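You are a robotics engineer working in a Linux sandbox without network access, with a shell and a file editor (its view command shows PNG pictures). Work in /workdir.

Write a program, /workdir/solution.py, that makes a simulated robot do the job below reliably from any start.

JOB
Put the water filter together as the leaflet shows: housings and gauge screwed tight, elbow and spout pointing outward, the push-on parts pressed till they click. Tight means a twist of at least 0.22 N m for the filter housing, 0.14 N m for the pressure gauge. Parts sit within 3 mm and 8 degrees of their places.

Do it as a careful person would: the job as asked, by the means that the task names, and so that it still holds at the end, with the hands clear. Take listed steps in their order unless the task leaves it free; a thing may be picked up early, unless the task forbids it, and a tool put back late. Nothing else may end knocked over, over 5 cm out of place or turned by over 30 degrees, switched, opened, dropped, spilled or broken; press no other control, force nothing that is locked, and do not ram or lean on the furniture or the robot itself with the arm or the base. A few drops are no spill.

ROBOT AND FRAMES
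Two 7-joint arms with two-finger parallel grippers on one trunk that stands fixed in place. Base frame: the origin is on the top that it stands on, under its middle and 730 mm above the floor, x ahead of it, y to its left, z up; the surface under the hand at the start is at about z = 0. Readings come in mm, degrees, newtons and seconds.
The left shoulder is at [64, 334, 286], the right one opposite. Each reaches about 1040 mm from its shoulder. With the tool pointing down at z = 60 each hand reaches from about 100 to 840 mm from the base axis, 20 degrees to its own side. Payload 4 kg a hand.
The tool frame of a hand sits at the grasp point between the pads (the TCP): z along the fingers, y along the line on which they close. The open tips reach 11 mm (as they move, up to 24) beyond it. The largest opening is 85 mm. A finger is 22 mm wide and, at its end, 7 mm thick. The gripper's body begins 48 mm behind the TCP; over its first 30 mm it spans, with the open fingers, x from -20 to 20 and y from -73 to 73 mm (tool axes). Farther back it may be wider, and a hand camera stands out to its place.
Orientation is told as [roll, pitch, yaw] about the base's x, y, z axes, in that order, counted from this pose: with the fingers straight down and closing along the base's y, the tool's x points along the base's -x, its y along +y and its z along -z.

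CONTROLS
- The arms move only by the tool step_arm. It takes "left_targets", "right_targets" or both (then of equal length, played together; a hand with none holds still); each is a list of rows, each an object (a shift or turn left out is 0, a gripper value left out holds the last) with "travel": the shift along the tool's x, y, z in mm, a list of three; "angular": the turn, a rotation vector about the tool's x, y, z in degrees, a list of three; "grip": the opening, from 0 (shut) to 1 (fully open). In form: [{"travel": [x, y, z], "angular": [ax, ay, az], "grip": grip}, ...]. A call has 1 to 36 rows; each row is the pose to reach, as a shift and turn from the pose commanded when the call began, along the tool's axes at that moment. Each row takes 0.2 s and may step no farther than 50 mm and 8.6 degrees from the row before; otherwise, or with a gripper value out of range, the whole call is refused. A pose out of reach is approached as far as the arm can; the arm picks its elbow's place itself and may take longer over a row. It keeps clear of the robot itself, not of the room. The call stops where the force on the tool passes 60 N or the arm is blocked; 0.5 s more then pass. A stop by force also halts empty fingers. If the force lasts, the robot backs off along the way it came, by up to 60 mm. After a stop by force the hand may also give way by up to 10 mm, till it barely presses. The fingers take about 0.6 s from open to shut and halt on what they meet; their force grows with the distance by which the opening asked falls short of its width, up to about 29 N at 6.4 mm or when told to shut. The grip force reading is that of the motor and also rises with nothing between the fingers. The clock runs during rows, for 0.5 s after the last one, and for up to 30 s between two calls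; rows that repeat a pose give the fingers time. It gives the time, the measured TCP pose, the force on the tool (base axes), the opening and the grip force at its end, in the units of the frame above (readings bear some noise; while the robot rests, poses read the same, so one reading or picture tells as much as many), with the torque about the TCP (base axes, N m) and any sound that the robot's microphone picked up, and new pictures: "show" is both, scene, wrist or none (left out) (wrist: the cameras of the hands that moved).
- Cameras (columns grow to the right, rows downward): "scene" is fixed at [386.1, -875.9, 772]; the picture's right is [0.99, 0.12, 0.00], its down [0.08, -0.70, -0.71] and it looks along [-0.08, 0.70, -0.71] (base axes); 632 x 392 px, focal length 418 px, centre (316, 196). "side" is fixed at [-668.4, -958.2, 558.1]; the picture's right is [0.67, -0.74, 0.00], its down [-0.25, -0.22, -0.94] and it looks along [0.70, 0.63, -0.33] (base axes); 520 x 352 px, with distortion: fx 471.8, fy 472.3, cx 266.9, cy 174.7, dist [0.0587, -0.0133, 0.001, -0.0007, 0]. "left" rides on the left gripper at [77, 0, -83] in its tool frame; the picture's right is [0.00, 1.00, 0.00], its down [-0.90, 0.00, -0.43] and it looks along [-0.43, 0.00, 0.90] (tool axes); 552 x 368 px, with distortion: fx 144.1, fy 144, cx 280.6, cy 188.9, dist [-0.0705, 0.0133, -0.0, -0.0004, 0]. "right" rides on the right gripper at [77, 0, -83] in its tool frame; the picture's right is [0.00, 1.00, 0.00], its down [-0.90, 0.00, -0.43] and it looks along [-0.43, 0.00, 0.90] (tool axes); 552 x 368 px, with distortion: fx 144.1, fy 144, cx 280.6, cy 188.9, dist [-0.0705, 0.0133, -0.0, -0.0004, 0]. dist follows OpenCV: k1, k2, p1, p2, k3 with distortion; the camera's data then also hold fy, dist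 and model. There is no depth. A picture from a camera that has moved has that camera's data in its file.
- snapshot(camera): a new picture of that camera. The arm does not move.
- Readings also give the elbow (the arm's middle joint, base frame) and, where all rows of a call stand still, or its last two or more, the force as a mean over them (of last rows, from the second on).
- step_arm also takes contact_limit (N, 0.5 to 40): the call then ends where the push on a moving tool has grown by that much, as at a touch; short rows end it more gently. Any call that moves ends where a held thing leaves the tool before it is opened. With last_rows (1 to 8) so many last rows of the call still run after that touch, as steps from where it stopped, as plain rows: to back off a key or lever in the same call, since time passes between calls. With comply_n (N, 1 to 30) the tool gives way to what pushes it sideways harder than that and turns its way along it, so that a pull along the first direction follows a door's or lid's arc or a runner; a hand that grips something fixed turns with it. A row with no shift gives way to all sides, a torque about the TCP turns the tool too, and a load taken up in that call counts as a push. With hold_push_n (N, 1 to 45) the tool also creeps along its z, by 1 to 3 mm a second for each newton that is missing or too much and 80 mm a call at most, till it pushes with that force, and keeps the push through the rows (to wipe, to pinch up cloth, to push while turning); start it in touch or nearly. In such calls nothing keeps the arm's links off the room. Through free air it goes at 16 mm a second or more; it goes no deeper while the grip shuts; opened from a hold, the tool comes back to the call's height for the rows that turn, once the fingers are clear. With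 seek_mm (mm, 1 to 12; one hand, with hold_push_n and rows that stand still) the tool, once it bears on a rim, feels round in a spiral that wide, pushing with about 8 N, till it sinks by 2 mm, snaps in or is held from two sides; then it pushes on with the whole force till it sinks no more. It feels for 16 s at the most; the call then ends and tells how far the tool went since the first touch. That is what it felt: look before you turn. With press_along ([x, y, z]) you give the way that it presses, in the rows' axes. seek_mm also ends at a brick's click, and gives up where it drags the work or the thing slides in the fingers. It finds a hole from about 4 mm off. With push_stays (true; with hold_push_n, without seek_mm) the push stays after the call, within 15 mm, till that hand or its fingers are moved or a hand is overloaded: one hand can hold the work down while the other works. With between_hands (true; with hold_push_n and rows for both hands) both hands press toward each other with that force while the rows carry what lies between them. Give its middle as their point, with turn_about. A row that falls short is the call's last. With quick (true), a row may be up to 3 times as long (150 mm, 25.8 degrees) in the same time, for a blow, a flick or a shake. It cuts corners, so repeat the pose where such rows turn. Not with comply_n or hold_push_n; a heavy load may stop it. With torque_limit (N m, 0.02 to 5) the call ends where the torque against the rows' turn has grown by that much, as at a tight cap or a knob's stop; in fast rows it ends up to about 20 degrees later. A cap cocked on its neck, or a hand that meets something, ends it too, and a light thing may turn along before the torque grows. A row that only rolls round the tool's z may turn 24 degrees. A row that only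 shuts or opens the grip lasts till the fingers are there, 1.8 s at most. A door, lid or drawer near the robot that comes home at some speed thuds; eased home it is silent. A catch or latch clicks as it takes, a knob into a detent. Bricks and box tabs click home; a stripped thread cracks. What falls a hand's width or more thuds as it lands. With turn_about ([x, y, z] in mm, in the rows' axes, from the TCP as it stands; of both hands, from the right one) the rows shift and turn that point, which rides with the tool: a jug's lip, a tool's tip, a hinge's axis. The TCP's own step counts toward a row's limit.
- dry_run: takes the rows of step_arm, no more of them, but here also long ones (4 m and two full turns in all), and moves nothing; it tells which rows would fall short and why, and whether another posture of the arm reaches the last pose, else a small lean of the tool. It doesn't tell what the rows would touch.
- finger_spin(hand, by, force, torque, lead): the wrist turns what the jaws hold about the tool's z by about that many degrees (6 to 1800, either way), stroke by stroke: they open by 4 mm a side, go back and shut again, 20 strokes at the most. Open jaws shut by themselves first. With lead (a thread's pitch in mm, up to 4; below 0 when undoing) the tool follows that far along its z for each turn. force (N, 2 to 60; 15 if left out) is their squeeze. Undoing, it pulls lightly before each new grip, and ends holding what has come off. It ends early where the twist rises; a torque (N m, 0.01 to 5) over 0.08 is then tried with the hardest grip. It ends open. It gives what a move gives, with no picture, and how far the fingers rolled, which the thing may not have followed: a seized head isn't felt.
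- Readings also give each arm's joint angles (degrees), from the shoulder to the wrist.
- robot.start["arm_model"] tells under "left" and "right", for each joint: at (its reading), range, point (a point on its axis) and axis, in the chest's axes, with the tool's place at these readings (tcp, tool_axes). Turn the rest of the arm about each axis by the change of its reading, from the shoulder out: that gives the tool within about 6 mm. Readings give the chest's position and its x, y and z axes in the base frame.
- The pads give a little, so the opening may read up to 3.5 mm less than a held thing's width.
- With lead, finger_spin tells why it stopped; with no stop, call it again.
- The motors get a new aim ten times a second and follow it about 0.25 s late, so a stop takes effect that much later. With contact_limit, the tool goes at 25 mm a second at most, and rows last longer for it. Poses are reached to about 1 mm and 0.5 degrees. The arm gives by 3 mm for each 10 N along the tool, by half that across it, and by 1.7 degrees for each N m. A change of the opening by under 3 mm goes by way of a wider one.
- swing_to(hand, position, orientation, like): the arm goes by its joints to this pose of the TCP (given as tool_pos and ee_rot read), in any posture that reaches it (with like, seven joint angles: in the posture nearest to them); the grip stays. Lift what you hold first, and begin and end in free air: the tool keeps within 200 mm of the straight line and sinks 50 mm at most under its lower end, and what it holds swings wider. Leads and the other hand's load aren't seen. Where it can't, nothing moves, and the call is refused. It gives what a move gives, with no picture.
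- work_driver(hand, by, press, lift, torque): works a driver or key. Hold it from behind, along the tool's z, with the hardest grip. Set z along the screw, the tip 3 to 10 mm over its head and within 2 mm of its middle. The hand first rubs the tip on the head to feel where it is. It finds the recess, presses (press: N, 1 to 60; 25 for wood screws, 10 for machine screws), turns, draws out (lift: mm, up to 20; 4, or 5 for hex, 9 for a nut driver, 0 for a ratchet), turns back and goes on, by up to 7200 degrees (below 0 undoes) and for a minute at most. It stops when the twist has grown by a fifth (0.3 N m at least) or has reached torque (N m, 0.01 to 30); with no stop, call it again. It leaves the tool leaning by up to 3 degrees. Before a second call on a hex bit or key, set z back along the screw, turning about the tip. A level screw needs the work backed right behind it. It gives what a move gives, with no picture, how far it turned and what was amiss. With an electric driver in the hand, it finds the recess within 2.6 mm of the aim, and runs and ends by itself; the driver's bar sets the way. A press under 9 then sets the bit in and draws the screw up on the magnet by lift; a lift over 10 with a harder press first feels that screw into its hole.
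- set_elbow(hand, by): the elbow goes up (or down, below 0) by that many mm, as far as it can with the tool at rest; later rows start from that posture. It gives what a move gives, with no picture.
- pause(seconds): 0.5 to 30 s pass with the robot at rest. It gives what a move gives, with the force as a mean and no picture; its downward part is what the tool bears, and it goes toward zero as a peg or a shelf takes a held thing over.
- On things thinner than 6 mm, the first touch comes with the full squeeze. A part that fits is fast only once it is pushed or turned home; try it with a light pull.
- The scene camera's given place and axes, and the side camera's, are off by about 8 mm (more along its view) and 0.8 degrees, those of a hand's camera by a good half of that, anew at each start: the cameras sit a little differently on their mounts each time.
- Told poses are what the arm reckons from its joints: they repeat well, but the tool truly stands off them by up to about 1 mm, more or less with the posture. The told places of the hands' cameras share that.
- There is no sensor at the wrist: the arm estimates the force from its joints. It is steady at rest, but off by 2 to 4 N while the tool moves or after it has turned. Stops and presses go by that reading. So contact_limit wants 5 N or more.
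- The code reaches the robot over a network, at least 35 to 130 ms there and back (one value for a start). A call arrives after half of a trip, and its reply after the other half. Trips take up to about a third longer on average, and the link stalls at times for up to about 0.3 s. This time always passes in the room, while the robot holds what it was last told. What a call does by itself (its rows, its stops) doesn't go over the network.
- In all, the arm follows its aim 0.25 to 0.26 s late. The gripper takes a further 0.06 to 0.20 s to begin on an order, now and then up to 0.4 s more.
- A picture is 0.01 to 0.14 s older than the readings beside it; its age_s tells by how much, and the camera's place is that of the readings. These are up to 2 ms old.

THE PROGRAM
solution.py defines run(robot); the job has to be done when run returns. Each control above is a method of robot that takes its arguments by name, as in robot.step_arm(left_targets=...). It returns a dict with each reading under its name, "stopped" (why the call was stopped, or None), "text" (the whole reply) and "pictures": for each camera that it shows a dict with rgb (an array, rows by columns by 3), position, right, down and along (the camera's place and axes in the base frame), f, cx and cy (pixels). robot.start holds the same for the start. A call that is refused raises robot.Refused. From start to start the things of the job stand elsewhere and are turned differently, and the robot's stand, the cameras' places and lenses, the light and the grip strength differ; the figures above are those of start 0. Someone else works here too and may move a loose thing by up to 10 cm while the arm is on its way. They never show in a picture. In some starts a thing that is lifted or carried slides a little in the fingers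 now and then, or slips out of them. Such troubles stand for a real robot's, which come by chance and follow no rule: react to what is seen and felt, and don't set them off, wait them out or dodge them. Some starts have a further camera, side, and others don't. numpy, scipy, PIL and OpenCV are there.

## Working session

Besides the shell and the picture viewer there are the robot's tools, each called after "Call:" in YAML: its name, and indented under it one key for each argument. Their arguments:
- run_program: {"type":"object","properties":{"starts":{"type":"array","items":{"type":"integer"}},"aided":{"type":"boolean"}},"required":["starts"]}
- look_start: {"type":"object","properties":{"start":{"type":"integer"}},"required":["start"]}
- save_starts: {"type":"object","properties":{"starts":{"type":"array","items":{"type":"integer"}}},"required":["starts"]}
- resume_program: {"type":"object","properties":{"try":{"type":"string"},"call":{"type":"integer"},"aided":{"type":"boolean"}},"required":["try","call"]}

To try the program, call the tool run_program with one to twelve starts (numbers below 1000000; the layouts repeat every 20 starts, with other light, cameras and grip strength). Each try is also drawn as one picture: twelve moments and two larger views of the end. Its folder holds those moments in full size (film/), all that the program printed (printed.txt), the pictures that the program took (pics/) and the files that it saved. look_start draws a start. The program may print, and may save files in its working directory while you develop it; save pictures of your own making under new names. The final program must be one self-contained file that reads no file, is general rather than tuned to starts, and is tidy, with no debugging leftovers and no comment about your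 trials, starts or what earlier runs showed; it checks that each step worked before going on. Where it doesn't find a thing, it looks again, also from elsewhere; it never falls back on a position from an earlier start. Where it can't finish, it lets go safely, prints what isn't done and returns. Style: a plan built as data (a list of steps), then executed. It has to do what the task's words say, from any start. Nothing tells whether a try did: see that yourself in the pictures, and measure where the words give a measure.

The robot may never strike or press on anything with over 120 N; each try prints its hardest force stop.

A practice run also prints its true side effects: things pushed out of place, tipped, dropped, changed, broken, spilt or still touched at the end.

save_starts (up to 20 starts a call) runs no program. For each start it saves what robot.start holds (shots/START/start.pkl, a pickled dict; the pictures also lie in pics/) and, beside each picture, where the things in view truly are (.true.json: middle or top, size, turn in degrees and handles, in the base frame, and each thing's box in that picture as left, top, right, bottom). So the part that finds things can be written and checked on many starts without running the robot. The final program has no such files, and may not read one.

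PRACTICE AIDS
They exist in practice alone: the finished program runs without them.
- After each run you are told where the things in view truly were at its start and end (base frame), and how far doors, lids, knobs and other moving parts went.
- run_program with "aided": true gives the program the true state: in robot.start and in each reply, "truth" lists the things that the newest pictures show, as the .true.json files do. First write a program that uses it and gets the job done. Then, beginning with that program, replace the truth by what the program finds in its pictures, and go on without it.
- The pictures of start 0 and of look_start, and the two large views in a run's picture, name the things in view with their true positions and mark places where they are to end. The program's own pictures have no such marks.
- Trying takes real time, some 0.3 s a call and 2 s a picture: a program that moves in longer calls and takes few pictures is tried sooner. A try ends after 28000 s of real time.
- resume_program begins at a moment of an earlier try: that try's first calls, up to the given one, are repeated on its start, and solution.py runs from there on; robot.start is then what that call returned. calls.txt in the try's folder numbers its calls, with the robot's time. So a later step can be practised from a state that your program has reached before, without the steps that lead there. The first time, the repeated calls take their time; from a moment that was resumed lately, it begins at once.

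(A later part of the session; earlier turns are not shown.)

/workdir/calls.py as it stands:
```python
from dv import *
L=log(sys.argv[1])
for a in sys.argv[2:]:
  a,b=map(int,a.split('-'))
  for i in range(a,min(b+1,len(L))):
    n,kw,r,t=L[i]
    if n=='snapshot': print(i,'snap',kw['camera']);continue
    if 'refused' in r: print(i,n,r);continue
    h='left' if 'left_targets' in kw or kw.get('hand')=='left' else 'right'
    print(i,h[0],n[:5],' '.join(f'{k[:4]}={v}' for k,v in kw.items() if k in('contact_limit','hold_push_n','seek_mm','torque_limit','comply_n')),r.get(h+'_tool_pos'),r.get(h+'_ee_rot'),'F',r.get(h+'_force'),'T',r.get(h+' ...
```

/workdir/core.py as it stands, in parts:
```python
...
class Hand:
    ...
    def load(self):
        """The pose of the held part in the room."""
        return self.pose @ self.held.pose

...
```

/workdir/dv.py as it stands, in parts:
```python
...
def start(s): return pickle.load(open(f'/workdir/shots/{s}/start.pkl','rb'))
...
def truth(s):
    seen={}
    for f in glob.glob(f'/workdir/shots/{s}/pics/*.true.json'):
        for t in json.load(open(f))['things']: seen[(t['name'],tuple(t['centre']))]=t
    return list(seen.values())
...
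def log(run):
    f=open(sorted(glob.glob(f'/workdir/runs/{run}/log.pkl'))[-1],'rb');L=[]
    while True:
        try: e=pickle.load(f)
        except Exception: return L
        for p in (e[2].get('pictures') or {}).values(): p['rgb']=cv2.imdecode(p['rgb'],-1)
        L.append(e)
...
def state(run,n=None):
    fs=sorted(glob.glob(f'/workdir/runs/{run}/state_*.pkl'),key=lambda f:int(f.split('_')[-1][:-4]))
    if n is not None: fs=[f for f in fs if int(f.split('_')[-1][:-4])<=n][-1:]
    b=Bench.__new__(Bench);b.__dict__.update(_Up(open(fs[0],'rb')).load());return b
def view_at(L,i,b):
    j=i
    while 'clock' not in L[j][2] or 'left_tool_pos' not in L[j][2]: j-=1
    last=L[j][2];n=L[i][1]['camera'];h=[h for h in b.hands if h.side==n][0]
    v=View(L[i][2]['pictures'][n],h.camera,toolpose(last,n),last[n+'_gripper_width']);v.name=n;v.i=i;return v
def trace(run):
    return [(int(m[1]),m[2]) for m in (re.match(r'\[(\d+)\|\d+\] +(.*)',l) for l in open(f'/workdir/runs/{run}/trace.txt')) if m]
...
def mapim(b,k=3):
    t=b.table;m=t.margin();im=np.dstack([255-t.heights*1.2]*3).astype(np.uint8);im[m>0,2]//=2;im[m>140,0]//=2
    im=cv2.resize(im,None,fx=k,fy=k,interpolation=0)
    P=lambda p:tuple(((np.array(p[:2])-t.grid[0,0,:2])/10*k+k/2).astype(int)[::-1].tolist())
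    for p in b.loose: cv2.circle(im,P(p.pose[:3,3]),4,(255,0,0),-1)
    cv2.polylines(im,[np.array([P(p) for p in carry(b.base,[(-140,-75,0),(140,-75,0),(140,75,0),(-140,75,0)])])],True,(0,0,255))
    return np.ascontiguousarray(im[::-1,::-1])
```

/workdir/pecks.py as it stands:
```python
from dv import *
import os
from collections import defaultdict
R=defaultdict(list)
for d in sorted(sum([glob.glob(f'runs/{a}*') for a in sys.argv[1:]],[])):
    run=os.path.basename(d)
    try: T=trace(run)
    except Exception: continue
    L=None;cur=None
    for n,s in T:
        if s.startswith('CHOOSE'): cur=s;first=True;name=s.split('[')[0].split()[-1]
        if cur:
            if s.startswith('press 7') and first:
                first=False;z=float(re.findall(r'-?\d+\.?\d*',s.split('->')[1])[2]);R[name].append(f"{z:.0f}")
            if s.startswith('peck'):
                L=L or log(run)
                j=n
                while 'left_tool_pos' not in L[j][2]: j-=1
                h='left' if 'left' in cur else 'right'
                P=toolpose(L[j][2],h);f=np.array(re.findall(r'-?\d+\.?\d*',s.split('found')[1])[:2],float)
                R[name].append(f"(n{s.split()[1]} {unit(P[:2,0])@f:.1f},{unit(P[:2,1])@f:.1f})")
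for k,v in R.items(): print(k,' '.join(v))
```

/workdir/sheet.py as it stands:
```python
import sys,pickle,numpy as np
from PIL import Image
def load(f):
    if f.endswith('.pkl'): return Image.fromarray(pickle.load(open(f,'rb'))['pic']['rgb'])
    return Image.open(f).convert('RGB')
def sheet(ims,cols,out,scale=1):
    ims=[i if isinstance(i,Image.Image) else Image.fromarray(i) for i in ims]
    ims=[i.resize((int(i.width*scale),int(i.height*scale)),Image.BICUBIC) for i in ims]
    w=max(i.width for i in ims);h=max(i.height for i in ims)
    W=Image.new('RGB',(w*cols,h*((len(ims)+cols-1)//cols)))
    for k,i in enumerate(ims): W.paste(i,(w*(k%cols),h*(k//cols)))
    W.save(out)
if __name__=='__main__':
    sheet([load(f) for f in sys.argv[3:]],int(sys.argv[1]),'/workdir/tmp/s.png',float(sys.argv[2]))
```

```bash
cd /workdir; tr_() { awk "/STEP $2 /{f=1} /STEP $3 /{f=0} f" runs/$1/trace.txt | grep -v "follow True\| base True" | cut -c1-140; }; tr_ 025_start65 11 12; tr_ 025_start44 11 12; grep -h " ease" runs/025*/trace.txt | cut -c1-100; python3 pecks.py 025
```

```text
[424|822] STEP 11 filter housing real 974
[427|822] CHOOSE 11 filter housing [ 186.1 -295.9    0.     0. ] left lean 8 tw 0 yaw -340 via None
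[441|849] TROUBLE the filter housing is not in the fingers
[444|849]  look left [ 320.    10.   316.8 -135. ] ['filter housing', 'spout']
[446|860]  look left [ 230.  -240.   316.8 -135. ] ['filter housing', 'spout']
[448|864]  look left [290.  360.  316.8 135. ] ['filter housing', 'spout']
[452|880] SEARCH 3 missing ['spout'] [('filter housing', [187, -281, 0, 0])]
[452|880] CHOOSE 11 filter housing [ 186.6 -280.8    0.     0. ] right lean 15 tw 0 yaw -340 via None
[466|909]  load [ 0.  -0.2  0.   0.   0.   0. ] sup 0.86 0.87 [ 0.4  0.2 -0.3  0.  -0.1  0. ]
[468|910]  load [ 0. -0.  0.  0.  0.  0.] sup 0.87 0.88 [ 0.4  0.  -0.3  0.  -0.1  0. ]
[471|921]  press 7  [284.9 -55.4  38.8] -> [285.2 -55.4  38.8]  
[471|921]  on [285.2 -55.4  38.8] []
[472|928]  stroke 240 240 False F [0.5, 8.1, 2.3] T -0.05 
[477|946]  stroke 240 240 False F [-1.8, 9.0, -1.2] T 0.08 
[482|965]  stroke 240 240 False F [-1.0, 13.3, -2.2] T 0.09 
[487|984]  stroke 240 240 False F [-0.8, 9.7, -1.2] T 0.06 
[492|1001]  stroke 240 240 False F [-0.6, 12.7, -0.7] T -0.12 
[497|1019]  stroke 240 240 False F [-3.5, 9.1, -1.4] T -0.03 
[502|1037]  stroke 240 240 False F [-1.2, 9.1, -1.2] T -0.05 
[506|1047]  tight False []
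[509|1050]  seated [-1.5 -0.8  1.6  0.   0.   0. ] sup 0.86 0.86 []
[340|593] STEP 11 filter housing real 746
[343|593] CHOOSE 11 filter housing [ 110.3 -210.2    0.     0. ] left lean -15 tw 0 yaw -80 via None
[359|627]  load [-0.1 -0.4  0.  -0.  -0.  -0. ] sup 0.63 0.71 [ 0.3  0.5 -1.9  0.  -0.   0. ]
[361|628]  load [-0.  0.  0. -0. -0. -0.] sup 0.66 0.72 [ 0.4  0.1 -1.9  0.  -0.   0. ]
[364|639]  press 7  [ 444.9 -153.8   40.7] -> [ 445.  -154.    40.7]  
[364|639]  on [ 445.  -154.    40.7] []
[365|644]  stroke 200 200 False F [4.8, -2.5, -0.7] T 0.09 
[370|660]  stroke 200 200 False F [0.5, -5.0, 2.1] T -0.22 
[375|675]  stroke 200 200 False F [-9.5, 3.2, 1.5] T -0.11 
[380|691]  stroke 200 200 False F [-12.9, 7.4, 2.5] T 0.04 
[385|708]  stroke 200 200 False F [-15.1, 5.2, 4.9] T -0.12 
[390|723]  stroke 200 201 False F [-7.0, -2.8, 3.0] T 0.03 
[395|739]  stroke 200 200 False F [-3.9, -7.8, 2.0] T -0.15 
[400|755]  stroke 200 200 False F [-8.1, -1.4, 1.2] T -0.24 
[404|766]  tight False []
[410|774] TROUBLE the filter housing does not sit right
[411|775] TROUBLE the filter housing does not sit right
[42|124]  ease [0.4 0.1 7.9] tilt 1.1 [ 0.1 -0.  -0.   0.  -1.1  0. ] sup 0.68
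[68|152]  ease [-0.6 -0.4  6.8] tilt 1.3 [-0.1 -0.1  0.1  0.   1.5  0. ] sup 0.60
[94|183]  ease [-1.4  0.2  6.8] tilt 0.3 [ 0.   0.   0.   0.  -0.2  0. ] sup 0.62
[63|213]  ease [-0.3  0.4  4.7] tilt 0.3 [-0.   0.   0.1  0.  -0.4  0. ] sup 0.71
[97|257]  ease [1.  0.3 5.5] tilt 0.2 [ 0.  -0.   0.   0.  -0.2  0. ] sup 0.74
[123|287]  ease [ 0.5 -0.1  6.5] tilt 0.4 [ 0.  -0.1  0.   0.   0.1  0. ] sup 0.78
[37|96]  ease [ 1.5 -0.5  7.3] tilt 1.8 [-0.2 -0.1  0.2  0.   1.7  0. ] sup 0.77
[65|127]  ease [0.8 0.3 3.2] tilt 2.0 [ 0.2 -0.2 -0.2  0.  -2.1  0. ] sup 0.66
[123|189]  ease [ 2.  -0.3  7.2] tilt 0.0 [-0.  0.  0.  0. -0.  0.] sup 0.79
[80|293]  ease [1.5 0.  5.1] tilt 0.5 [ 0.   0.  -0.   0.  -0.7  0. ] sup 0.82
[111|337]  ease [0.5 0.2 5.5] tilt 0.1 [ 0.1 -0.1  0.   0.  -0.2  0. ] sup 0.77
[141|376]  ease [ 2.  -0.2  5.2] tilt 0.5 [-0.   0.2  0.1  0.  -0.3  0. ] sup 0.79
[49|146]  ease [ 0.5 -0.4  4.8] tilt 1.1 [-0.  -0.2  0.1  0.  -0.9  0. ] sup 0.79
[85|198]  ease [ 1.  -0.   4.7] tilt 0.3 [0.1 0.1 0.1 0.  0.3 0. ] sup 0.83
[228|349]  ease [ 0.5 -0.2  5.9] tilt 0.8 [-0.   0.1  0.1  0.   1.   0. ] sup 0.75
[378|513]  ease [-0.2 -0.6  5.3] tilt 0.9 [-0.   0.1  0.1  0.   1.2  0. ] sup 0.78
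[445|585]  ease [ 0.6 -0.3  3.9] tilt 2.1 [-0.1  0.2  0.1  0.   2.3  0. ] sup 0.65
[588|732]  ease [0.  0.2 3.6] tilt 1.2 [ 0.  -0.   0.2  0.   1.1  0. ] sup 0.88
[53|168]  ease [-0.3 -0.1  7. ] tilt 1.3 [-0.  -0.1  0.1  0.   1.1  0. ] sup 0.78
[79|200]  ease [ 0.7 -0.2  7.1] tilt 1.1 [-0.  -0.   0.1  0.   0.8  0. ] sup 0.90
[109|236]  ease [-0.2 -0.6 10.5] tilt 2.9 [-0.   0.1  0.1  0.   0.   0. ] sup 0.73
ring 28 28 30 40 (n2 -1.0,0.1) 32 29 29 42 (n9 -2.1,-0.8) 30 31 30 32 37 (n1 -0.3,-0.4) 32 (n37 0.8,0.5) 39 (n37 -1.6,0.9) 39 (n13 -1.6,0.7) 38 (n37 -0.8,0.9) 39 (n2 -1.1,0.3) 28 29 30
cartridge 41 41 41 41 41 41 55 (n1 -1.2,-0.0) 41 41 41 41 41 41 41 41 41 41 41
cap 131 131 131 131 131 139 (n17 -1.4,1.3) 131 132 131 131 131 132 131 131 131 131 131
housing 39 39 41 40 42 41 39 39 41 38 39 39 39 39
collar 26 26 26
valve 31 (n1 -1.0,-0.2) 26
screen 26 26
gauge 34 36
marker 27 34 (n1 0.1,-1.0)
elbow 26 40 (n1 -0.6,-0.6)
spout 37 (n37 -1.3,0.5) 46 (n1 0.1,-0.2)
```

```bash
cd /workdir; cat > tr.sh <<'E'
#!/bin/bash
awk "/STEP $2 /{f=1} /STEP $3 /{f=0} f" runs/$1/trace.txt | grep -v "follow True${4}" | cut -c1-150
E
chmod +x tr.sh; ./tr.sh 025_start67 1 3 | head -50; python3 calls.py 025_start67 83-93 226-236
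```

```text
[60|160] STEP 1 sealing ring real 209
[64|162] CHOOSE 1 sealing ring [162.3 227.7  17.    0. ] right lean 8 tw 0 yaw -330 via None
[80|194]  load [-0.2 -0.3  0.   0.   0.  -0. ] sup 0.90 0.93 [ 0.5  0.2 -0.9  0.   0.7  0. ]
[80|194]  base True [0.6 1.5 0.  0.1] sup 0.75
[82|195]  load [-0. -0.  0.  0.  0.  0.] sup 0.91 0.93 [ 0.8  0.  -1.   0.   0.8  0. ]
[82|195]  base True [-0.5 -0.9  0.  -0. ] sup 0.66
[85|198]  ease [ 1.  -0.   4.7] tilt 0.3 [0.1 0.1 0.1 0.  0.3 0. ] sup 0.83
[87|202]  press 7  [218.  -80.2  34.6] -> [217.3 -80.3  32.5]  
[198|311]  peck 37 caught 32.5 found [0.9 0.4] []
[198|311] TROUBLE the sealing ring does not go on
[206|320]  load [ 0.8  0.  -0.   0.   0.   0. ] sup 0.45 0.63 [  1.3   0.   -0.2   0.  -11.6   0. ]
[211|327] CHOOSE 1 sealing ring [ 350. -380.    0.  -10.] right lean 0 tw 0 yaw 0 via None
[223|344]  load [-1.5 -0.5  0.   0.   0.  -0. ] sup 0.67 0.66 [-0.6  0.1 -2.2  0.  -0.5  0. ]
[223|344]  base True [-0.5 -0.7  0.  -0.4] sup 0.76
[225|346]  load [ 0.1 -0.2  0.   0.   0.   0. ] sup 0.70 0.67 [ 1.1 -0.1 -2.   0.  -0.7  0. ]
[225|346]  base True [-0.5 -0.6  0.   0. ] sup 0.61
[228|349]  ease [ 0.5 -0.2  5.9] tilt 0.8 [-0.   0.1  0.1  0.   1.   0. ] sup 0.75
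[230|352]  press 7  [217.3 -79.8  39.3] -> [217.6 -79.8  38.7]  
[341|461]  peck 37 caught 38.7 found [-0.2 -1.8] []
[341|461] TROUBLE the sealing ring does not go on
[349|472]  load [0.6 0.3 0.  0.  0.  0. ] sup 0.58 0.66 [ 1.6 -0.4 -2.7  0.  -8.   0. ]
[354|480] CHOOSE 1 sealing ring [ 350. -380.    0.  -10.] right lean 0 tw 0 yaw 0 via None
[358|485]  LOST [('sealing ring', array([ 349.2, -379.1,    0. ,  -10. ]))] sup 0.15 like 0.05
[358|485] SEARCH 1 missing [] [('sealing ring', [353, -361, 0, 0])]
[358|485]  follow False [0. 0. 0. 0.] sup 0.97 like 1.00
[358|485] CHOOSE 1 sealing ring [ 352.9 -360.8    0.     0. ] right lean 0 tw 0 yaw -10 via None
[361|490]  LOST [('sealing ring', array([ 352.9, -360.8,    0. ,    0. ]))] sup 0.07 like 0.00
[361|490] SEARCH 1 missing [] [('sealing ring', [371, -284, 0, 0])]
[361|490] CHOOSE 1 sealing ring [ 370.5 -284.4    0.     0. ] right lean 0 tw 0 yaw -30 via None
[373|508]  load [-1.2 -0.5  0.  -0.   0.  -0. ] sup 0.70 0.83 [-0.1  0.2 -2.2  0.   0.1  0. ]
[373|508]  base True [-0.1  1.3  0.   0.2] sup 0.75
[375|510]  load [ 0.  -0.2  0.  -0.   0.   0. ] sup 0.71 0.80 [ 1.1 -0.2 -2.3  0.   0.1  0. ]
[375|510]  base True [-0.6 -0.7  0.   0.1] sup 0.66
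[378|513]  ease [-0.2 -0.6  5.3] tilt 0.9 [-0.   0.1  0.1  0.   1.2  0. ] sup 0.78
[380|516]  press 7  [216.4 -79.7  39.7] -> [216.5 -80.5  38.7]  
[419|553]  peck 13 caught 38.7 found [-0.3 -1.7] []
[421|556]  press 7  [216.1 -81.3  26. ] -> [216.1 -81.2  26. ]  
[421|556]  on [216.1 -81.2  26. ] []
[422|558]  press 3  [216.1 -81.2  26. ] -> [216.1 -81.3  26. ]  
[425|560]  seated [-0.8 -0.4  0.1 -0.6 -1.8  0. ] sup 0.94 0.63 []
[425|560] STEP 2 sealing ring real 680
[429|562] CHOOSE 2 sealing ring [163.  308.3  17.    0. ] right lean 15 tw 0 yaw -10 via None
[440|581]  load [-1.3 -0.1  0.  -0.   0.   0. ] sup 0.62 0.65 [-1.2  0.  -0.3  0.  -0.6  0. ]
[440|581]  base True [0.4 0.3 0.  0.1] sup 0.73
[442|583]  load [-0.1  0.   0.  -0.   0.  -0. ] sup 0.63 0.64 [ 0.1 -0.1 -0.2  0.  -0.6  0. ]
[442|583]  base True [-1.  -0.1  0.   0.3] sup 0.64
[445|585]  ease [ 0.6 -0.3  3.9] tilt 2.1 [-0.1  0.2  0.1  0.   2.3  0. ] sup 0.65
[447|588]  press 7  [ 223.2 -164.1   40.4] -> [ 224.1 -164.6   38.4]  
[558|696]  peck 37 caught 38.4 found [ 0.3 -1.2] []
[558|696] TROUBLE the sealing ring does not go on
83 r step_  [218.1, -78.5, 63.0] [0.1, -8.0, -124.7] F [0.2, 0.8, -1.0] T 0.08 w 56.3  
84 r step_ cont=6 [218.3, -78.2, 58.2] [0.1, -8.0, -124.7] F [-1.4, 0.1, 0.3] T 0.05 w 56.3  row 5 (right hand): the force on the tool changed by as much as was a
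85 snap right
86 r step_ cont=6 [218.7, -78.7, 52.6] [0.1, -7.9, -124.7] F [0.5, -1.9, -1.1] T 0.05 w 56.3  row 5 (right hand): the force on the tool changed by as much as was a
87 r step_ hold=7 [218.0, -78.8, 50.5] [0.2, -7.8, -124.7] F [0.9, -5.0, 6.1] T -0.22 w 56.3  
88 r step_  [218.0, -77.8, 53.3] [0.1, -7.9, -124.7] F [2.5, -2.8, -0.4] T -0.11 w 56.3  
89 r step_  [218.3, -78.8, 52.3] [0.1, -7.9, -124.7] F [0.9, -1.7, -0.6] T -0.11 w 56.3  
90 r step_  [218.3, -78.6, 50.2] [0.2, -7.9, -124.7] F [-1.2, -4.3, 10.4] T -0.01 w 56.3  
91 r step_  [218.0, -78.7, 51.6] [0.2, -8.0, -124.7] F [1.6, -3.1, -0.1] T -0.09 w 56.3  
92 r step_  [218.0, -78.6, 51.8] [0.2, -8.0, -124.7] F [1.8, -4.8, 0.7] T -0.12 w 56.3  
93 r step_  [217.8, -78.6, 50.0] [0.4, -8.0, -124.7] F [-0.1, -8.2, 9.5] T -0.18 w 56.3  
226 r step_  [217.3, -78.5, 65.7] [0.4, 0.3, -125.3] F [0.6, -0.8, -0.9] T -0.03 w 56.3  
227 r step_ cont=6 [217.5, -78.0, 59.8] [0.4, 0.3, -125.3] F [1.3, 0.2, 0.8] T 0.05 w 56.3  row 6 (right hand): the force on the tool changed by as much as was a
228 snap right
229 r step_ cont=6 [217.6, -77.9, 59.3] [0.4, 0.3, -125.3] F [-0.5, -0.1, 0.8] T -0.1 w 56.3  row 3 (right hand): the force on the tool changed by as much as was a
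230 r step_ hold=7 [217.9, -77.9, 58.7] [0.6, 0.2, -125.3] F [-0.8, -1.4, 5.8] T 0.01 w 56.3  
231 r step_  [217.5, -78.6, 61.0] [0.4, 0.2, -125.3] F [-1.5, 0.1, 1.2] T -0.07 w 56.3  
232 r step_  [218.1, -78.2, 60.6] [0.4, 0.3, -125.3] F [0.2, 1.0, 0.4] T 0.0 w 56.3  
233 r step_  [218.2, -77.5, 58.5] [0.8, 0.3, -125.4] F [1.7, -2.5, 10.8] T 0.01 w 56.3  
234 r step_  [217.0, -77.9, 59.4] [0.4, 0.3, -125.3] F [-0.3, -0.9, 0.8] T -0.12 w 56.3  
235 r step_  [216.9, -77.8, 60.3] [0.4, 0.3, -125.3] F [-0.2, 0.4, 0.1] T 0.01 w 56.3  
236 r step_  [217.1, -77.6, 59.1] [0.8, 0.3, -125.4] F [-3.3, -0.6, 9.4] T -0.08 w 56.3  
```

```bash
cd /workdir; grep -h "stroke\|tight\|CHOOSE.*housing\|CHOOSE.*gauge" runs/025_start{65,44}/trace.txt | cut -c1-100 | awk '/stroke/{printf "%s%s(%s %s %s T%s) ", $4,substr($5,1,1),$7,$8,$9,$11; next} {print}' ; python3 calls.py 025_start65 469-483
```

```text
[318|610] CHOOSE 9 filter housing [ 441.8 -114.5    0.     0. ] left lean 0 tw 0 yaw -50 via None
220F([1.0, -3.7, 0.5] T-0.08) 220F([-2.4, -3.4, -1.8] T-0.2) 220F([-1.3, -1.6, 1.9] T-0.13) 221F([-1.9, -2.2, 0.5] T-0.02) 220F([1.6, -0.6, -1.2] T0.39) 2T([-0.6, 4.7, 0.5] T-0.1) 2T([-2.5, 0.7, 0.1] T0.14) [370|716]  tight True []
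[375|718] CHOOSE 10 filter housing [ 352.1 -308.2    0.     0. ] right lean 0 tw 0 yaw 0 via None
240F([-1.0, 0.1, 6.9] T0.11) 240F([0.8, 0.7, -1.8] T0.06) 240F([-1.9, 6.4, -0.2] T0.01) 240F([-0.2, 1.4, 2.0] T0.02) 135T([-2.7, 5.7, -0.3] T-0.28) 22T([-3.0, 1.5, -0.1] T-0.36) [422|819]  tight True []
[427|822] CHOOSE 11 filter housing [ 186.1 -295.9    0.     0. ] left lean 8 tw 0 yaw -340 via None
[452|880] CHOOSE 11 filter housing [ 186.6 -280.8    0.     0. ] right lean 15 tw 0 yaw -340 via Non
240F([0.5, 8.1, 2.3] T-0.05) 240F([-1.8, 9.0, -1.2] T0.08) 240F([-1.0, 13.3, -2.2] T0.09) 240F([-0.8, 9.7, -1.2] T0.06) 240F([-0.6, 12.7, -0.7] T-0.12) 240F([-3.5, 9.1, -1.4] T-0.03) 240F([-1.2, 9.1, -1.2] T-0.05) [506|1047]  tight False []
[598|1166] CHOOSE 15 pressure gauge [   1.9 -161.2    0.     0. ] left lean 8 tw 0 yaw -240 via None
60F([5.5, 1.1, 2.3] T0.0) 60F([1.9, -3.0, 0.0] T-0.25) 60F([1.5, -3.1, 1.1] T0.0) 60F([1.6, 1.0, 0.7] T-0.16) 60F([3.8, 2.4, 0.0] T-0.18) 60F([6.1, 0.0, 0.9] T0.06) 60F([4.5, 0.5, 0.1] T-0.16) 60F([3.9, 0.5, -0.1] T-0.06) 60F([5.3, -1.3, -0.1] T-0.17) 60F([1.6, -1.6, 1.9] T-0.32) 60F([2.7, 0.5, 0.7] T-0.01) 60F([1.8, -3.0, 0.9] T0.05) 60F([2.1, -2.1, -0.1] T-0.28) 60F([3.0, 1.3, 0.4] T0.03) 60F([2.1, 1.7, -0.6] T-0.16) 60F([2.9, 1.6, 0.3] T0.08) 60F([2.9, -1.1, 1.3] T-0.13) 60F([2.9, -0.1, 0.1] T0.17) 60F([2.1, -2.1, -0.9] T-0.16) 60F([2.3, -2.1, -0.3] T0.06) 60F([1.9, -3.0, 1.8] T-0.17) 60F([0.7, -2.9, 0.4] T0.05) 60F([0.6, -1.0, 0.8] T-0.17) 59T([3.2, -0.7, 1.0] T0.02) 16T([1.0, 1.5, 1.9] T-0.11) [741|1393]  tight True []
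[249|365] CHOOSE 9 filter housing [375.2  46.5   0.    0. ] right lean 0 tw 0 yaw -310 via None
240F([-4.1, 0.6, 7.9] T0.0) 240F([-7.8, -1.8, 2.5] T0.0) 240F([-4.1, 0.7, 0.6] T0.2) 241F([-6.1, -1.8, 0.7] T-0.03) 130T([-0.8, -0.1, 1.7] T0.03) 10T([1.4, -1.4, 1.5] T-0.77) [291|461]  tight True []
[296|464] CHOOSE 10 filter housing [ 228.  -332.7    0.     0. ] right lean 8 tw 0 yaw 0 via None
240F([-5.6, -1.4, 11.3] T-0.01) 240F([-5.8, 2.0, 4.7] T-0.15) 240F([-10.0, -1.2, 1.0] T0.15) 240F([-7.1, -0.6, 5.2] T-0.2) 134T([-5.8, -0.5, 0.8] T-0.26) 3T([0.9, 1.3, 0.1] T-0.01) [338|591]  tight True []
[343|593] CHOOSE 11 filter housing [ 110.3 -210.2    0.     0. ] left lean -15 tw 0 yaw -80 via None
200F([4.8, -2.5, -0.7] T0.09) 200F([0.5, -5.0, 2.1] T-0.22) 200F([-9.5, 3.2, 1.5] T-0.11) 200F([-12.9, 7.4, 2.5] T0.04) 200F([-15.1, 5.2, 4.9] T-0.12) 201F([-7.0, -2.8, 3.0] T0.03) 200F([-3.9, -7.8, 2.0] T-0.15) 200F([-8.1, -1.4, 1.2] T-0.24) [404|766]  tight False []
469 r step_  [279.8, -51.1, 274.5] [-0.4, -14.8, -29.7] F [0.6, -3.3, 0.8] T 0.02 w 55.2  
470 r step_ cont=6 [281.1, -52.2, 164.0] [-0.5, -14.7, -29.8] F [0.7, -3.9, -0.1] T 0.1 w 55.2  row 36 (right hand): the force on the tool changed by as much as was 
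471 r step_ hold=7 [281.2, -52.1, 164.0] [-0.5, -14.8, -29.8] F [-0.1, -4.6, 4.9] T 0.05 w 55.2  
472 r step_ torq=0.45 [283.5, -56.9, 162.0] [-0.5, -15.2, 90.3] F [0.5, 8.1, 2.3] T -0.05 w 55.2  
473 r step_  [283.5, -56.8, 162.0] [-0.5, -15.2, 90.3] F [0.1, 4.6, -1.8] T -0.12 w 64.0  
474 r step_  [284.6, -54.8, 160.0] [-0.7, -15.4, -29.7] F [0.7, 0.3, -1.1] T -0.15 w 64.0  
475 r step_  [281.3, -52.6, 160.9] [-0.3, -14.8, -29.9] F [0.9, 0.9, -1.9] T -0.22 w 64.0  
476 r step_  [281.6, -52.4, 161.7] [-0.2, -14.8, -29.9] F [0.9, 1.2, -0.8] T -0.24 w 54.8  
477 r step_ torq=0.45 [283.7, -56.4, 159.7] [-0.1, -15.2, 90.0] F [-1.8, 9.0, -1.2] T 0.08 w 54.8  
478 r step_  [283.6, -56.3, 159.6] [-0.1, -15.1, 89.8] F [0.4, 2.7, -1.9] T 0.06 w 64.4  
479 r step_  [285.7, -57.0, 159.7] [-0.7, -15.2, -29.8] F [0.7, -1.4, 0.5] T 0.04 w 64.4  
480 r step_  [281.0, -52.2, 159.7] [-0.3, -14.7, -29.9] F [0.9, -1.5, 0.9] T 0.0 w 64.4  
481 r step_  [281.1, -52.2, 159.6] [-0.3, -14.7, -29.9] F [0.9, -1.4, 1.0] T 0.03 w 56.0  
482 r step_ torq=0.45 [283.6, -57.2, 157.4] [-0.3, -15.2, 90.2] F [-1.0, 13.3, -2.2] T 0.09 w 56.0  
483 r step_  [283.6, -57.1, 157.4] [-0.2, -15.2, 90.1] F [-0.3, 4.5, -2.5] T 0.03 w 64.4  
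```

```bash
cd /workdir; sed -n 468,474p runs/025_start65/calls.txt | cut -c1-200; cat > solution.py <<'E'
import pickle
def run(robot):
    f=open('/workdir/runs/025_start65/log.pkl','rb');L=[]
    for i in range(510): L.append(pickle.load(f))
    def show(tag,r):
        t=robot.snapshot(camera='scene')['truth']
        h=[x for x in t if 'housing' in x['name'] and abs(x['centre'][1]+54)<15]
        print(tag,r['right_tool_pos'],r['right_force'],r['right_ft_torque'],r['right_gripper_width'],r['right_gripper_force'],[(x['centre'],x.get('turn')) for x in h] if h and 'turn' in h[0] else h)
    show('start',robot.start)
    for i in range(472,503):
        n,kw,_,_=L[i]
        r=getattr(robot,n)(**kw)
        if 'torque_limit' in kw or (i-472)%5==4: show(i,r)
E
```

```text
468 910.0 s snapshot
469 911.0 s step_arm
470 919.0 s step_arm
471 920.7 s step_arm
472 927.5 s step_arm
473 929.4 s step_arm
474 935.9 s step_arm
```

Call:
resume_program:
  try: "025_start65"
  call: 471
  aided: true

```text
start 65: the program ran to its end; ended at 1039 s after 45 calls; force stops 0; side effects: wf housing2 is still touched; picture: runs/026_start65/film.png
truly, at the start (base frame, mm): filter base middle [255.0, 30.0, 28.0], turned -90.0 degrees; sealing ring middle [207.0, 444.0, 19.0], turned 88.0 degrees; white cartridge middle [96.0, 65.0, 49.0], turned 74.0 degrees; centering cap middle [16.0, 134.0, 8.0], turned -120.0 degrees; sealing ring middle [204.0, 364.0, 19.0], turned 88.0 degrees; black cartridge middle [353.0, 236.0, 49.0], turned 93.0 degrees; centering cap middle [444.0, 42.0, 8.0], turned 173.0 degrees; sealing ring middle [201.0, 285.0, 19.0], turned 88.0 degrees; green cartridge middle [447.0, -36.0, 49.0], turned -11.0 degrees; centering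 cap middle [316.0, 327.0, 8.0], turned 12.0 degrees; inlet screen middle [381.0, 153.0, 12.0], turned 8.0 degrees; spout collar middle [239.0, -175.0, 4.0], turned -156.0 degrees; filter housing middle [441.0, -114.0, 62.0], turned -10.0 degrees; filter housing middle [351.0, -308.0, 62.0], turned -85.0 degrees; filter housing middle [187.0, -296.0, 62.0], turned 105.0 degrees; inlet elbow middle [153.0, -156.0, 20.0], turned 143.0 degrees
truly, at the end (base frame, mm): filter base middle [255.0, 32.0, 28.0], turned -90.0 degrees; sealing ring middle [285.0, 116.0, 28.0], turned 7.0 degrees; white cartridge middle [285.0, 116.0, 90.0], turned 113.0 degrees; centering cap middle [284.0, -53.0, 139.0], turned -170.0 degrees; sealing ring middle [284.0, -54.0, 28.0], turned 26.0 degrees; black cartridge middle [284.0, 32.0, 90.0], turned 93.0 degrees; centering cap middle [286.0, 116.0, 139.0], turned -166.0 degrees; sealing ring middle [285.0, 32.0, 28.0], turned 178.0 degrees; green cartridge middle [284.0, -53.0, 90.0], turned -21.0 degrees; centering cap middle [285.0, 32.0, 139.0], turned 32.0 degrees; inlet screen middle [381.0, 153.0, 12.0], turned 8.0 degrees; spout collar middle [239.0, -175.0, 4.0], turned -156.0 degrees; filter housing middle [285.0, 116.0, 92.0], turned 106.0 degrees; filter housing middle [285.0, 31.0, 92.0], turned 63.0 degrees; filter housing middle [284.0, -54.0, 93.0], turned -1.0 degrees; inlet elbow middle [153.0, -156.0, 20.0], turned 143.0 degrees
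: [284.0, -54.0, 100.0], 'size': [56.0, 56.0, 124.0], 'yaw': 85.0, 'tilt': 0, 'foot_top_z': [38.0, 162.0]}]
477 [283.6, -56.4, 159.9] [0.2, 10.5, -2.2] [0.09, 0.24, 0.03] 55.6 22.4 [{'name': 'filter housing', 'centre': [284.0, -54.0, 98.0], 'size': [56.0, 56.0, 124.0], 'yaw': -155.0, 'tilt': 0, 'foot_top_z': [36.0, 160.0]}]
481 [281.0, -52.3, 160.3] [0.8, -0.6, 0.7] [0.12, 0.01, 0.03] 55.2 22.6 [{'name': 'filter housing', 'centre': [284.0, -54.0, 99.0], 'size': [56.0, 56.0, 124.0], 'yaw': -21.0, 'tilt': 0, 'foot_top_z': [37.0, 161.0]}]
482 [283.5, -56.9, 158.0] [0.1, 12.5, -1.8] [-0.28, 0.59, 0.11] 55.2 22.4 [{'name': 'filter housing', 'centre': [284.0, -54.0, 97.0], 'size': [56.0, 56.0, 124.0], 'yaw': 100.0, 'tilt': 0, 'foot_top_z': [35.0, 159.0]}]
486 [280.9, -52.1, 158.4] [-0.8, 0.0, 1.1] [0.04, -0.03, 0.04] 55.2 22.5 [{'name': 'filter housing', 'centre': [284.0, -54.0, 98.0], 'size': [56.0, 56.0, 124.0], 'yaw': -138.0, 'tilt': 0, 'foot_top_z': [36.0, 160.0]}]
487 [283.7, -57.0, 156.5] [-1.5, 9.8, -2.6] [-0.39, 0.22, 0.03] 55.2 22.4 [{'name': 'filter housing', 'centre': [284.0, -54.0, 96.0], 'size': [56.0, 56.0, 124.0], 'yaw': -17.0, 'tilt': 0, 'foot_top_z': [34.0, 158.0]}]
491 [281.1, -52.2, 155.8] [0.6, 2.8, -0.9] [0.17, -0.19, -0.01] 55.6 22.5 [{'name': 'filter housing', 'centre': [284.0, -54.0, 97.0], 'size': [56.0, 56.0, 124.0], 'yaw': 97.0, 'tilt': 0, 'foot_top_z': [35.0, 159.0]}]
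492 [283.7, -57.2, 153.7] [-1.1, 13.2, -1.2] [-0.27, 0.14, 0.09] 55.6 22.5 [{'name': 'filter housing', 'centre': [284.0, -54.0, 95.0], 'size': [56.0, 56.0, 124.0], 'yaw': -143.0, 'tilt': 0, 'foot_top_z': [33.0, 157.0]}]
496 [281.6, -52.2, 155.0] [2.1, -1.1, 0.8] [0.25, 0.3, 0.0] 56.0 23.1 [{'name': 'filter housing', 'centre': [284.0, -54.0, 96.0], 'size': [56.0, 56.0, 124.0], 'yaw': 1.0, 'tilt': 0, 'foot_top_z': [34.0, 158.0]}]
497 [283.8, -56.9, 153.2] [-3.9, 11.8, -1.3] [-0.46, 0.07, -0.11] 56.0 22.8 [{'name': 'filter housing', 'centre': [284.0, -54.0, 94.0], 'size': [56.0, 56.0, 124.0], 'yaw': 121.0, 'tilt': 0, 'foot_top_z': [32.0, 156.0]}]
501 [281.6, -52.5, 155.6] [-1.2, 0.0, 2.4] [-0.12, -0.14, -0.01] 56.0 22.3 [{'name': 'filter housing', 'centre': [284.0, -54.0, 95.0], 'size': [56.0, 56.0, 124.0], 'yaw': -121.0, 'tilt': 0, 'foot_top_z': [33.0, 157.0]}]
502 [283.9, -56.3, 153.7] [-0.8, 8.4, 1.0] [-0.13, 0.7, 0.04] 56.0 22.2 [{'name': 'filter housing', 'centre': [284.0, -54.0, 93.0], 'size': [56.0, 56.0, 124.0], 'yaw': -1.0, 'tilt': 0, 'foot_top_z': [31.0, 155.0]}]
```

```bash
cd /workdir; ./tr.sh 025_start58 6 9 '\| base True\| look' | cut -c1-130 | head -60; python3 - <<'E'
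from dv import *
for t in truth(5):
    if 'spout' in t['name'] or 'leaf' in t['name']: print(t['name'],t['centre'],t.get('yaw'))
E
head -12 runs/025_start65/trace.txt | cut -c1-120; ./tr.sh 025_start65 19 20
```

```text
[208|285] STEP 6 centering cap real 404
[212|286] CHOOSE 6 centering cap [320.8 658.4   0.    0. ] left lean 0 tw 0 yaw -330 via None
[223|303] TROUBLE the centering cap is not in the fingers
[228|311] SEARCH 1 missing [] [('centering cap', [214, 539, 0, 0])]
[228|311] CHOOSE 6 centering cap [214.5 538.8   0.    0. ] left lean 0 tw 0 yaw -270 via None
[233|327]  LOST [('centering cap', array([214.8, 536.7,   0. ,   0. ]))] sup 0.29 like 0.41
[236|339] SEARCH 2 missing [] [('centering cap', [212, 552, 0, 0])]
[236|339]  follow False [0. 0. 0. 0.] sup 0.74 like 0.94
[236|339] CHOOSE 6 centering cap [211.6 552.1   0.    0. ] left lean 0 tw 0 yaw -290 via None
[244|356] TROUBLE the centering cap is not in the fingers
[248|358] CHOOSE 6 centering cap [213.6 555.4   0.    0. ] left lean 0 tw 0 yaw -300 via None
[250|362]  LOST [('centering cap', array([213.6, 555.4,   0. ,   0. ]))] sup 0.09 like 0.00
[282|461] SEARCH 13 missing ['centering cap'] []
[330|588] SEARCH 12 missing ['centering cap'] []
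[330|588] CHOOSE 6 centering cap [393.7 625.9   0.    0. ] left lean 0 tw 0 yaw -320 via None
[341|606]  load [-0.1 -0.2 -0.  -0.  -0.  -0. ] sup 0.84 0.99 [ 1.2  0.3 -0.7  0.  -2.1  0. ]
[341|606]  top [-1.8 -1.2  0. ] sup 0.58
[343|607]  load [ 0.  -0.1  0.  -0.  -0.   0. ] sup 0.81 0.98 [ 1.   0.1 -0.2  0.  -2.4  0. ]
[343|607]  top [-0.8 -0.7  0. ] sup 0.49
[346|611]  press 7  [270.7 453.3 131.1] -> [270.9 453.4 131.1]  
[346|611]  on [270.9 453.4 131.1] []
[347|613]  press 3  [270.9 453.4 131.1] -> [270.8 453.3 131.1]  
[350|615]  seated [-0.3  0.6  0.3  0.   0.   0. ] sup 0.92 0.93 []
[350|615] STEP 7 centering cap real 771
[364|640] SEARCH 3 missing [] [('centering cap', [429, 613, 0, 0])]
[364|640] CHOOSE 7 centering cap [429.4 612.6   0.    0. ] left lean 0 tw 0 yaw -320 via None
[368|649]  LOST [('centering cap', array([429.4, 612.6,   0. ,   0. ]))] sup 0.23 like 0.60
[368|649] SEARCH 1 missing [] [('centering cap', [440, 609, 0, 0])]
[368|649]  follow False [0. 0. 0. 0.] sup 0.74 like 1.00
[368|649] CHOOSE 7 centering cap [440.5 608.8   0.    0. ] left lean 0 tw 0 yaw -350 via None
[376|660] TROUBLE the centering cap is not in the fingers
[380|661] CHOOSE 7 centering cap [444.8 609.6   0.    0. ] left lean 0 tw 0 yaw -350 via None
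[382|664]  LOST [('centering cap', array([444.8, 609.6,   0. ,   0. ]))] sup 0.21 like 0.00
[402|716] TROUBLE the left hand did not get where it was sent
[409|735] SEARCH 2 missing [] [('centering cap', [392, 655, 0, 0])]
[409|735] CHOOSE 7 centering cap [391.9 655.3   0.    0. ] left lean 0 tw 0 yaw -320 via None
[417|745] TROUBLE the centering cap is not in the fingers
[421|746] CHOOSE 7 centering cap [396.2 660.2   0.    0. ] left lean 0 tw 0 yaw -310 via None
[423|750]  LOST [('centering cap', array([396.2, 660.2,   0. ,   0. ]))] sup 0.06 like 0.00
[462|853] SEARCH 13 missing ['centering cap'] []
[509|958] SEARCH 12 missing ['centering cap'] []
[509|958] CHOOSE 7 centering cap [275.9 927.9   0.    0. ] left lean 0 tw 0 yaw -260 via None
[523|983]  load [-0.1 -0.1  0.   0.  -0.  -0. ] sup 0.81 0.97 [ 1.   0.2 -0.7  0.  -1.9  0. ]
[523|983]  top [-1.2 -0.1  0. ] sup 0.75
[525|984]  load [ 0.7 -0.2  0.6 -0.   1.9  0. ] sup 0.76 0.98 [ 1.1  0.2 -0.6  0.  -1.9  0. ]
[525|984]  top [-2.4 -0.4  0. ] sup 0.70
[528|988]  press 7  [273.3 367.9 132. ] -> [273.6 367.9 131.9]  
[528|988]  on [273.6 367.9 131.9] []
[529|990]  press 3  [273.6 367.9 131.9] -> [273.6 367.9 131.9]  
[532|992]  seated [0.3 0.  0.7 0.  0.  0. ] sup 0.93 0.93 []
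[532|992] STEP 8 centering cap real 1210
[538|1002] SEARCH 1 missing [] [('centering cap', [340, 627, 0, 0])]
[538|1002] CHOOSE 8 centering cap [339.7 627.    0.    0. ] left lean 0 tw 0 yaw -310 via None
[541|1013]  LOST [('centering cap', array([339.7, 627. ,   0. ,   0. ]))] sup 0.27 like 0.49
[541|1013] SEARCH 1 missing [] [('centering cap', [344, 638, 0, 0])]
[541|1013]  follow False [0. 0. 0. 0.] sup 0.73 like 1.00
[541|1013] CHOOSE 8 centering cap [343.8 638.2   0.    0. ] left lean 0 tw 0 yaw -310 via None
[549|1023] TROUBLE the centering cap is not in the fingers
[553|1024] CHOOSE 8 centering cap [345.6 643.9   0.    0. ] left lean 0 tw 0 yaw -310 via None
[555|1028]  LOST [('centering cap', array([345.6, 643.9,   0. ,   0. ]))] sup 0.00 like 0.00
spout collar [239.0, -175.0, 4.0] -156.0
[19|61]  look left [ 230.  -230.   325.9 -135. ] ['filter housing', 'spout']
[21|86]  look left [110.  100.  325.9 180. ] ['filter housing', 'spout']
[23|96]  look left [ 470.  -100.   325.9    0. ] ['spout']
[25|111]  look left [290.  360.  325.9  90. ] ['spout']
[29|125]  look left [ 280.  -220.   325.9  -90. ] ['spout']
[33|142]  look left [460.  -20.  325.9  45. ] ['spout']
[36|159]  look left [  80.  -140.   325.9  180. ] ['spout']
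[39|181]  look right [ 300.  -340.   325.9  -90. ] ['spout']
[46|204]  look right [ 500.  -200.   325.9  -45. ] ['spout']
[50|220]  look right [ 80.  140.  325.9 135. ] ['spout']
[53|238]  look right [440.   50.  325.9  90. ] ['spout']
[55|250]  look right [230.  240.  325.9  90. ] ['spout']
[872|1566] STEP 19 spout real 2042
[876|1567]  look right [ 260.  -100.   325.9   45. ] ['spout']
[878|1570]  look right [230.  240.  325.9 135. ] ['spout']
[880|1575]  look right [ 290.  -320.   325.9  -90. ] ['spout']
[884|1589]  look right [460.  -20.  325.9  45. ] ['spout']
[888|1599]  look right [ 110.  -100.   325.9  180. ] ['spout']
[890|1606]  look right [ 500.  -200.   325.9  -45. ] ['spout']
[893|1619]  look right [230.  240.  325.9  45. ] ['spout']
[896|1627]  look right [440.   50.  325.9  90. ] ['spout']
[898|1634]  look right [ 80.  140.  325.9 180. ] ['spout']
[900|1640]  look left [290.  360.  325.9  90. ] ['spout']
[907|1657]  look left [ 230.  -230.   325.9 -135. ] ['spout']
[911|1672]  look left [320.  330.  325.9  45. ] ['spout']
[915|1687] SEARCH 12 missing ['spout'] []
[915|1687] TROUBLE no spout was found
[918|1687]  look left [ 320.    10.   325.9 -135. ] ['spout']
[921|1696]  look left [290.  350.  325.9 135. ] ['spout']
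[924|1709]  look left [ 230.  -230.   325.9 -135. ] ['spout']
[928|1725]  look left [470.  -60.  325.9   0. ] ['spout']
[931|1735]  look left [110.  100.  325.9 180. ] ['spout']
[933|1745]  look left [450.   20.  325.9  45. ] ['spout']
[935|1758]  look left [ 280.  -220.   325.9  -90. ] ['spout']
[937|1766]  look left [330.  310.  325.9  90. ] ['spout']
[941|1780]  look right [ 290.  -340.   325.9  -90. ] ['spout']
[946|1796]  look right [ 500.  -200.   325.9  -45. ] ['spout']
[950|1807]  look right [430.   70.  325.9  90. ] ['spout']
[952|1817]  look right [ 110.  -100.   325.9  180. ] ['spout']
[954|1827] SEARCH 12 missing ['spout'] []
[954|1827] TROUBLE no spout was found
[957|1827]  look right [ 260.  -100.   325.9   45. ] ['spout']
[959|1833]  look right [230.  240.  325.9 135. ] ['spout']
[961|1838]  look right [ 290.  -320.   325.9  -90. ] ['spout']
[965|1853]  look right [460.  -20.  325.9  45. ] ['spout']
[969|1863]  look right [ 110.  -100.   325.9  180. ] ['spout']
[971|1870]  look right [ 500.  -200.   325.9  -45. ] ['spout']
[974|1882]  look right [230.  240.  325.9  45. ] ['spout']
[977|1889]  look right [440.   50.  325.9  90. ] ['spout']
[979|1897]  look right [ 80.  140.  325.9 180. ] ['spout']
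[981|1903]  look right [ 340.  -320.   325.9  -45. ] ['spout']
[985|1918]  look left [290.  360.  325.9  90. ] ['spout']
[990|1930]  look left [320.  330.  325.9  45. ] ['spout']
[992|1936] SEARCH 12 missing ['spout'] []
[992|1936] TROUBLE no spout was found
[995|1936]  look left [ 310.    10.   325.9 -135. ] ['spout']
[998|1945]  look left [290.  350.  325.9 135. ] ['spout']
[1001|1958]  look left [ 230.  -230.   325.9 -135. ] ['spout']
[1005|1974]  look left [470.  -60.  325.9   0. ] ['spout']
[1008|1985]  look left [  80.  -140.   325.9  180. ] ['spout']
[1011|1996]  look left [ 290.   350.   325.9 -135. ] ['spout']
[1015|2006]  look left [ 470.  -100.   325.9  -45. ] ['spout']
[1019|2020]  look right [ 300.  -340.   325.9  -90. ] ['spout']
[1025|2036]  look right [ 80.  140.  325.9 180. ] ['spout']
[1029|2051]  look right [ 500.  -200.   325.9  -45. ] ['spout']
[1032|2066]  look right [410.  120.  325.9  90. ] ['spout']
[1034|2077]  look right [420.  100.  325.9 -45. ] ['spout']
[1036|2088] SEARCH 12 missing ['spout'] []
[1036|2088] TROUBLE no spout was found
```

```bash
cd /workdir; cat > t.py <<'E'
from dv import *
L=log('025_start65');b=state('025_start65')
def scene(L,i):
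    while not(L[i][0]=='snapshot' and L[i][1]['camera']=='scene'): i+=1
    return L[i][2]['pictures']['scene']['rgb']
L2=log('025_start58');b2=state('025_start58',208)
ims=[scene(L,872),cv2.resize(mapim(b),(632,340)),L[20][2]['pictures']['left']['rgb'] if L[20][0]=='snapshot' else L[21][2]['pictures']['left']['rgb']]
for i in (228,233,236):
    ims.append(view_at(L2,i,b2).rgb)
    print([ (t['centre'],t['tilt']) for t in L2[i][2]['truth'] if 'cap' in t['name']])
sheet(ims,3,'tmp/a.png',0.85)
for e in L:
    for t in e[2].get('truth') or []:
        if t['name']=='spout': print(t);raise SystemExit
E
python3 t.py
```

```text
[([213.0, 548.0, 8.0], 180), ([393.0, 627.0, 8.0], 0), ([276.0, 929.0, 8.0], 0)]
[([213.0, 548.0, 8.0], 180), ([393.0, 627.0, 8.0], 0), ([276.0, 929.0, 8.0], 0)]
[([213.0, 548.0, 8.0], 180), ([393.0, 627.0, 8.0], 0), ([276.0, 929.0, 8.0], 0)]
```

View /workdir/tmp/a.png

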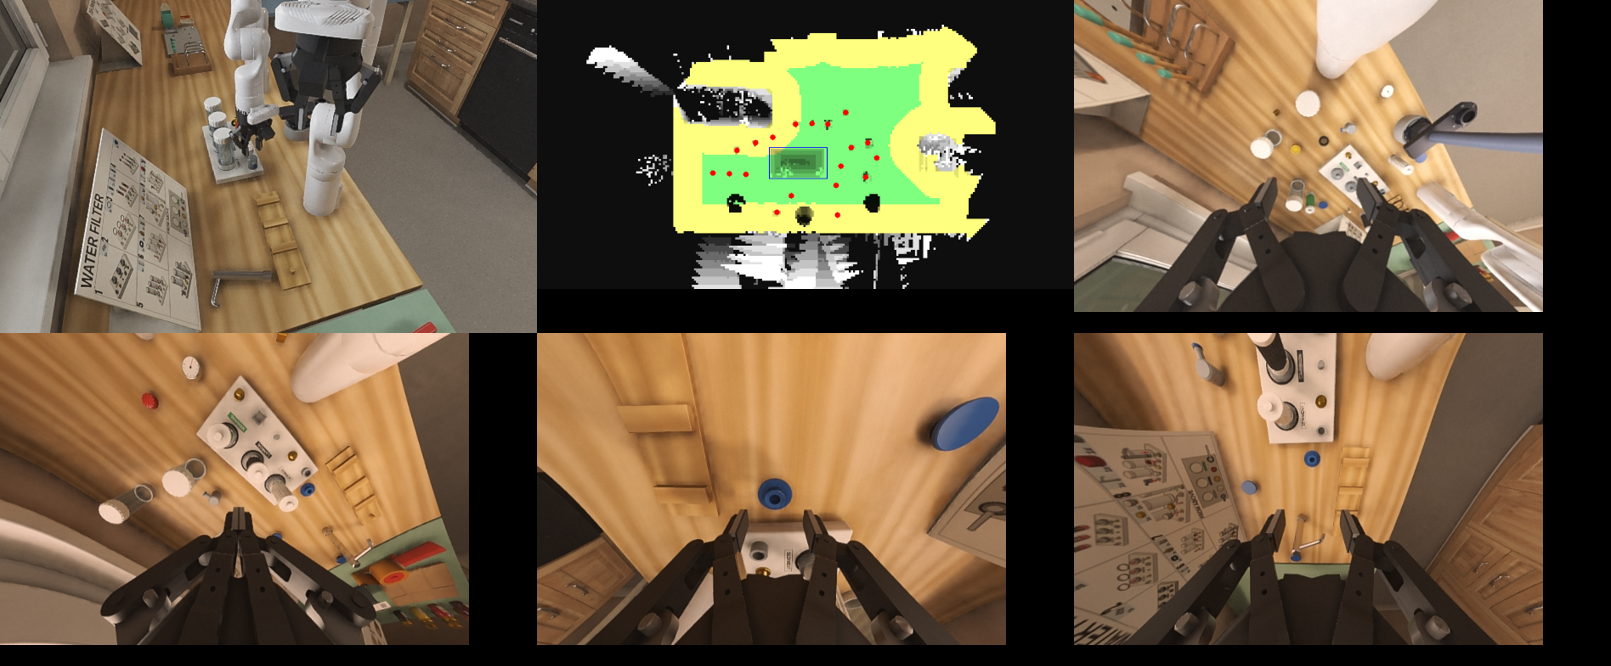

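```bash
cd /workdir; cat > t.py <<'E'
from dv import *
import os
L=log('025_start65')
ims=[L[0][2]['pictures']['scene']['rgb'],start(5)['pictures']['scene']['rgb'],start(18)['pictures']['scene']['rgb']]
sheet(ims,3,'tmp/a.png',0.85)
for d in sorted(glob.glob('runs/0[12]*')):
    run=os.path.basename(d)
    try: T=trace(run)
    except Exception: continue
    s=[s for n,s in T if s.startswith('SEARCH')]
    if s and int(run[:3])>=16: print(int(run.split('start')[1])%20,re.findall(r"'spout', \[.*?\]",s[0]) or 'none',end='; ')
E
python3 t.py | tr ';' '\n' | sort -n | uniq | tr '\n' ';' | sed "s/\[\"'spout', //g"
```

```text
 ; 1 [287, 490, 0, 81]"];2 [363, 631, 0, 40]"]; 3 [16, 205, 0, -91]"]; 3 [16, 206, 0, -94]"]; 4 [684, -589, 0, 176]"]; 4 [685, -589, 0, 177]"]; 5 none; 6 [398, 575, 0, -125]"]; 7 [322, 136, 0, 144]"]; 7 [322, 137, 0, 146]"]; 7 [322, 137, 0, 147]"]; 8 none; 9 [371, 514, 0, 5]"]; 10 [264, 415, 0, -168]"]; 10 [265, 415, 0, -168]"]; 11 [149, 705, 0, -143]"]; 11 [150, 705, 0, -143]"]; 12 [213, 975, 0, -85]"]; 12 [213, 975, 0, -90]"]; 12 [213, 976, 0, -86]"]; 13 [41, 173, 0, -122]"]; 14 [277, -797, 0, -100]"]; 15 [98, 779, 0, 73]"]; 16 [27, 728, 0, 124]"]; 17 [323, 669, 0, 89]"]; 18 [247, 736, 0, -153]"]; 19 [422, 613, 0, -119]"];
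```

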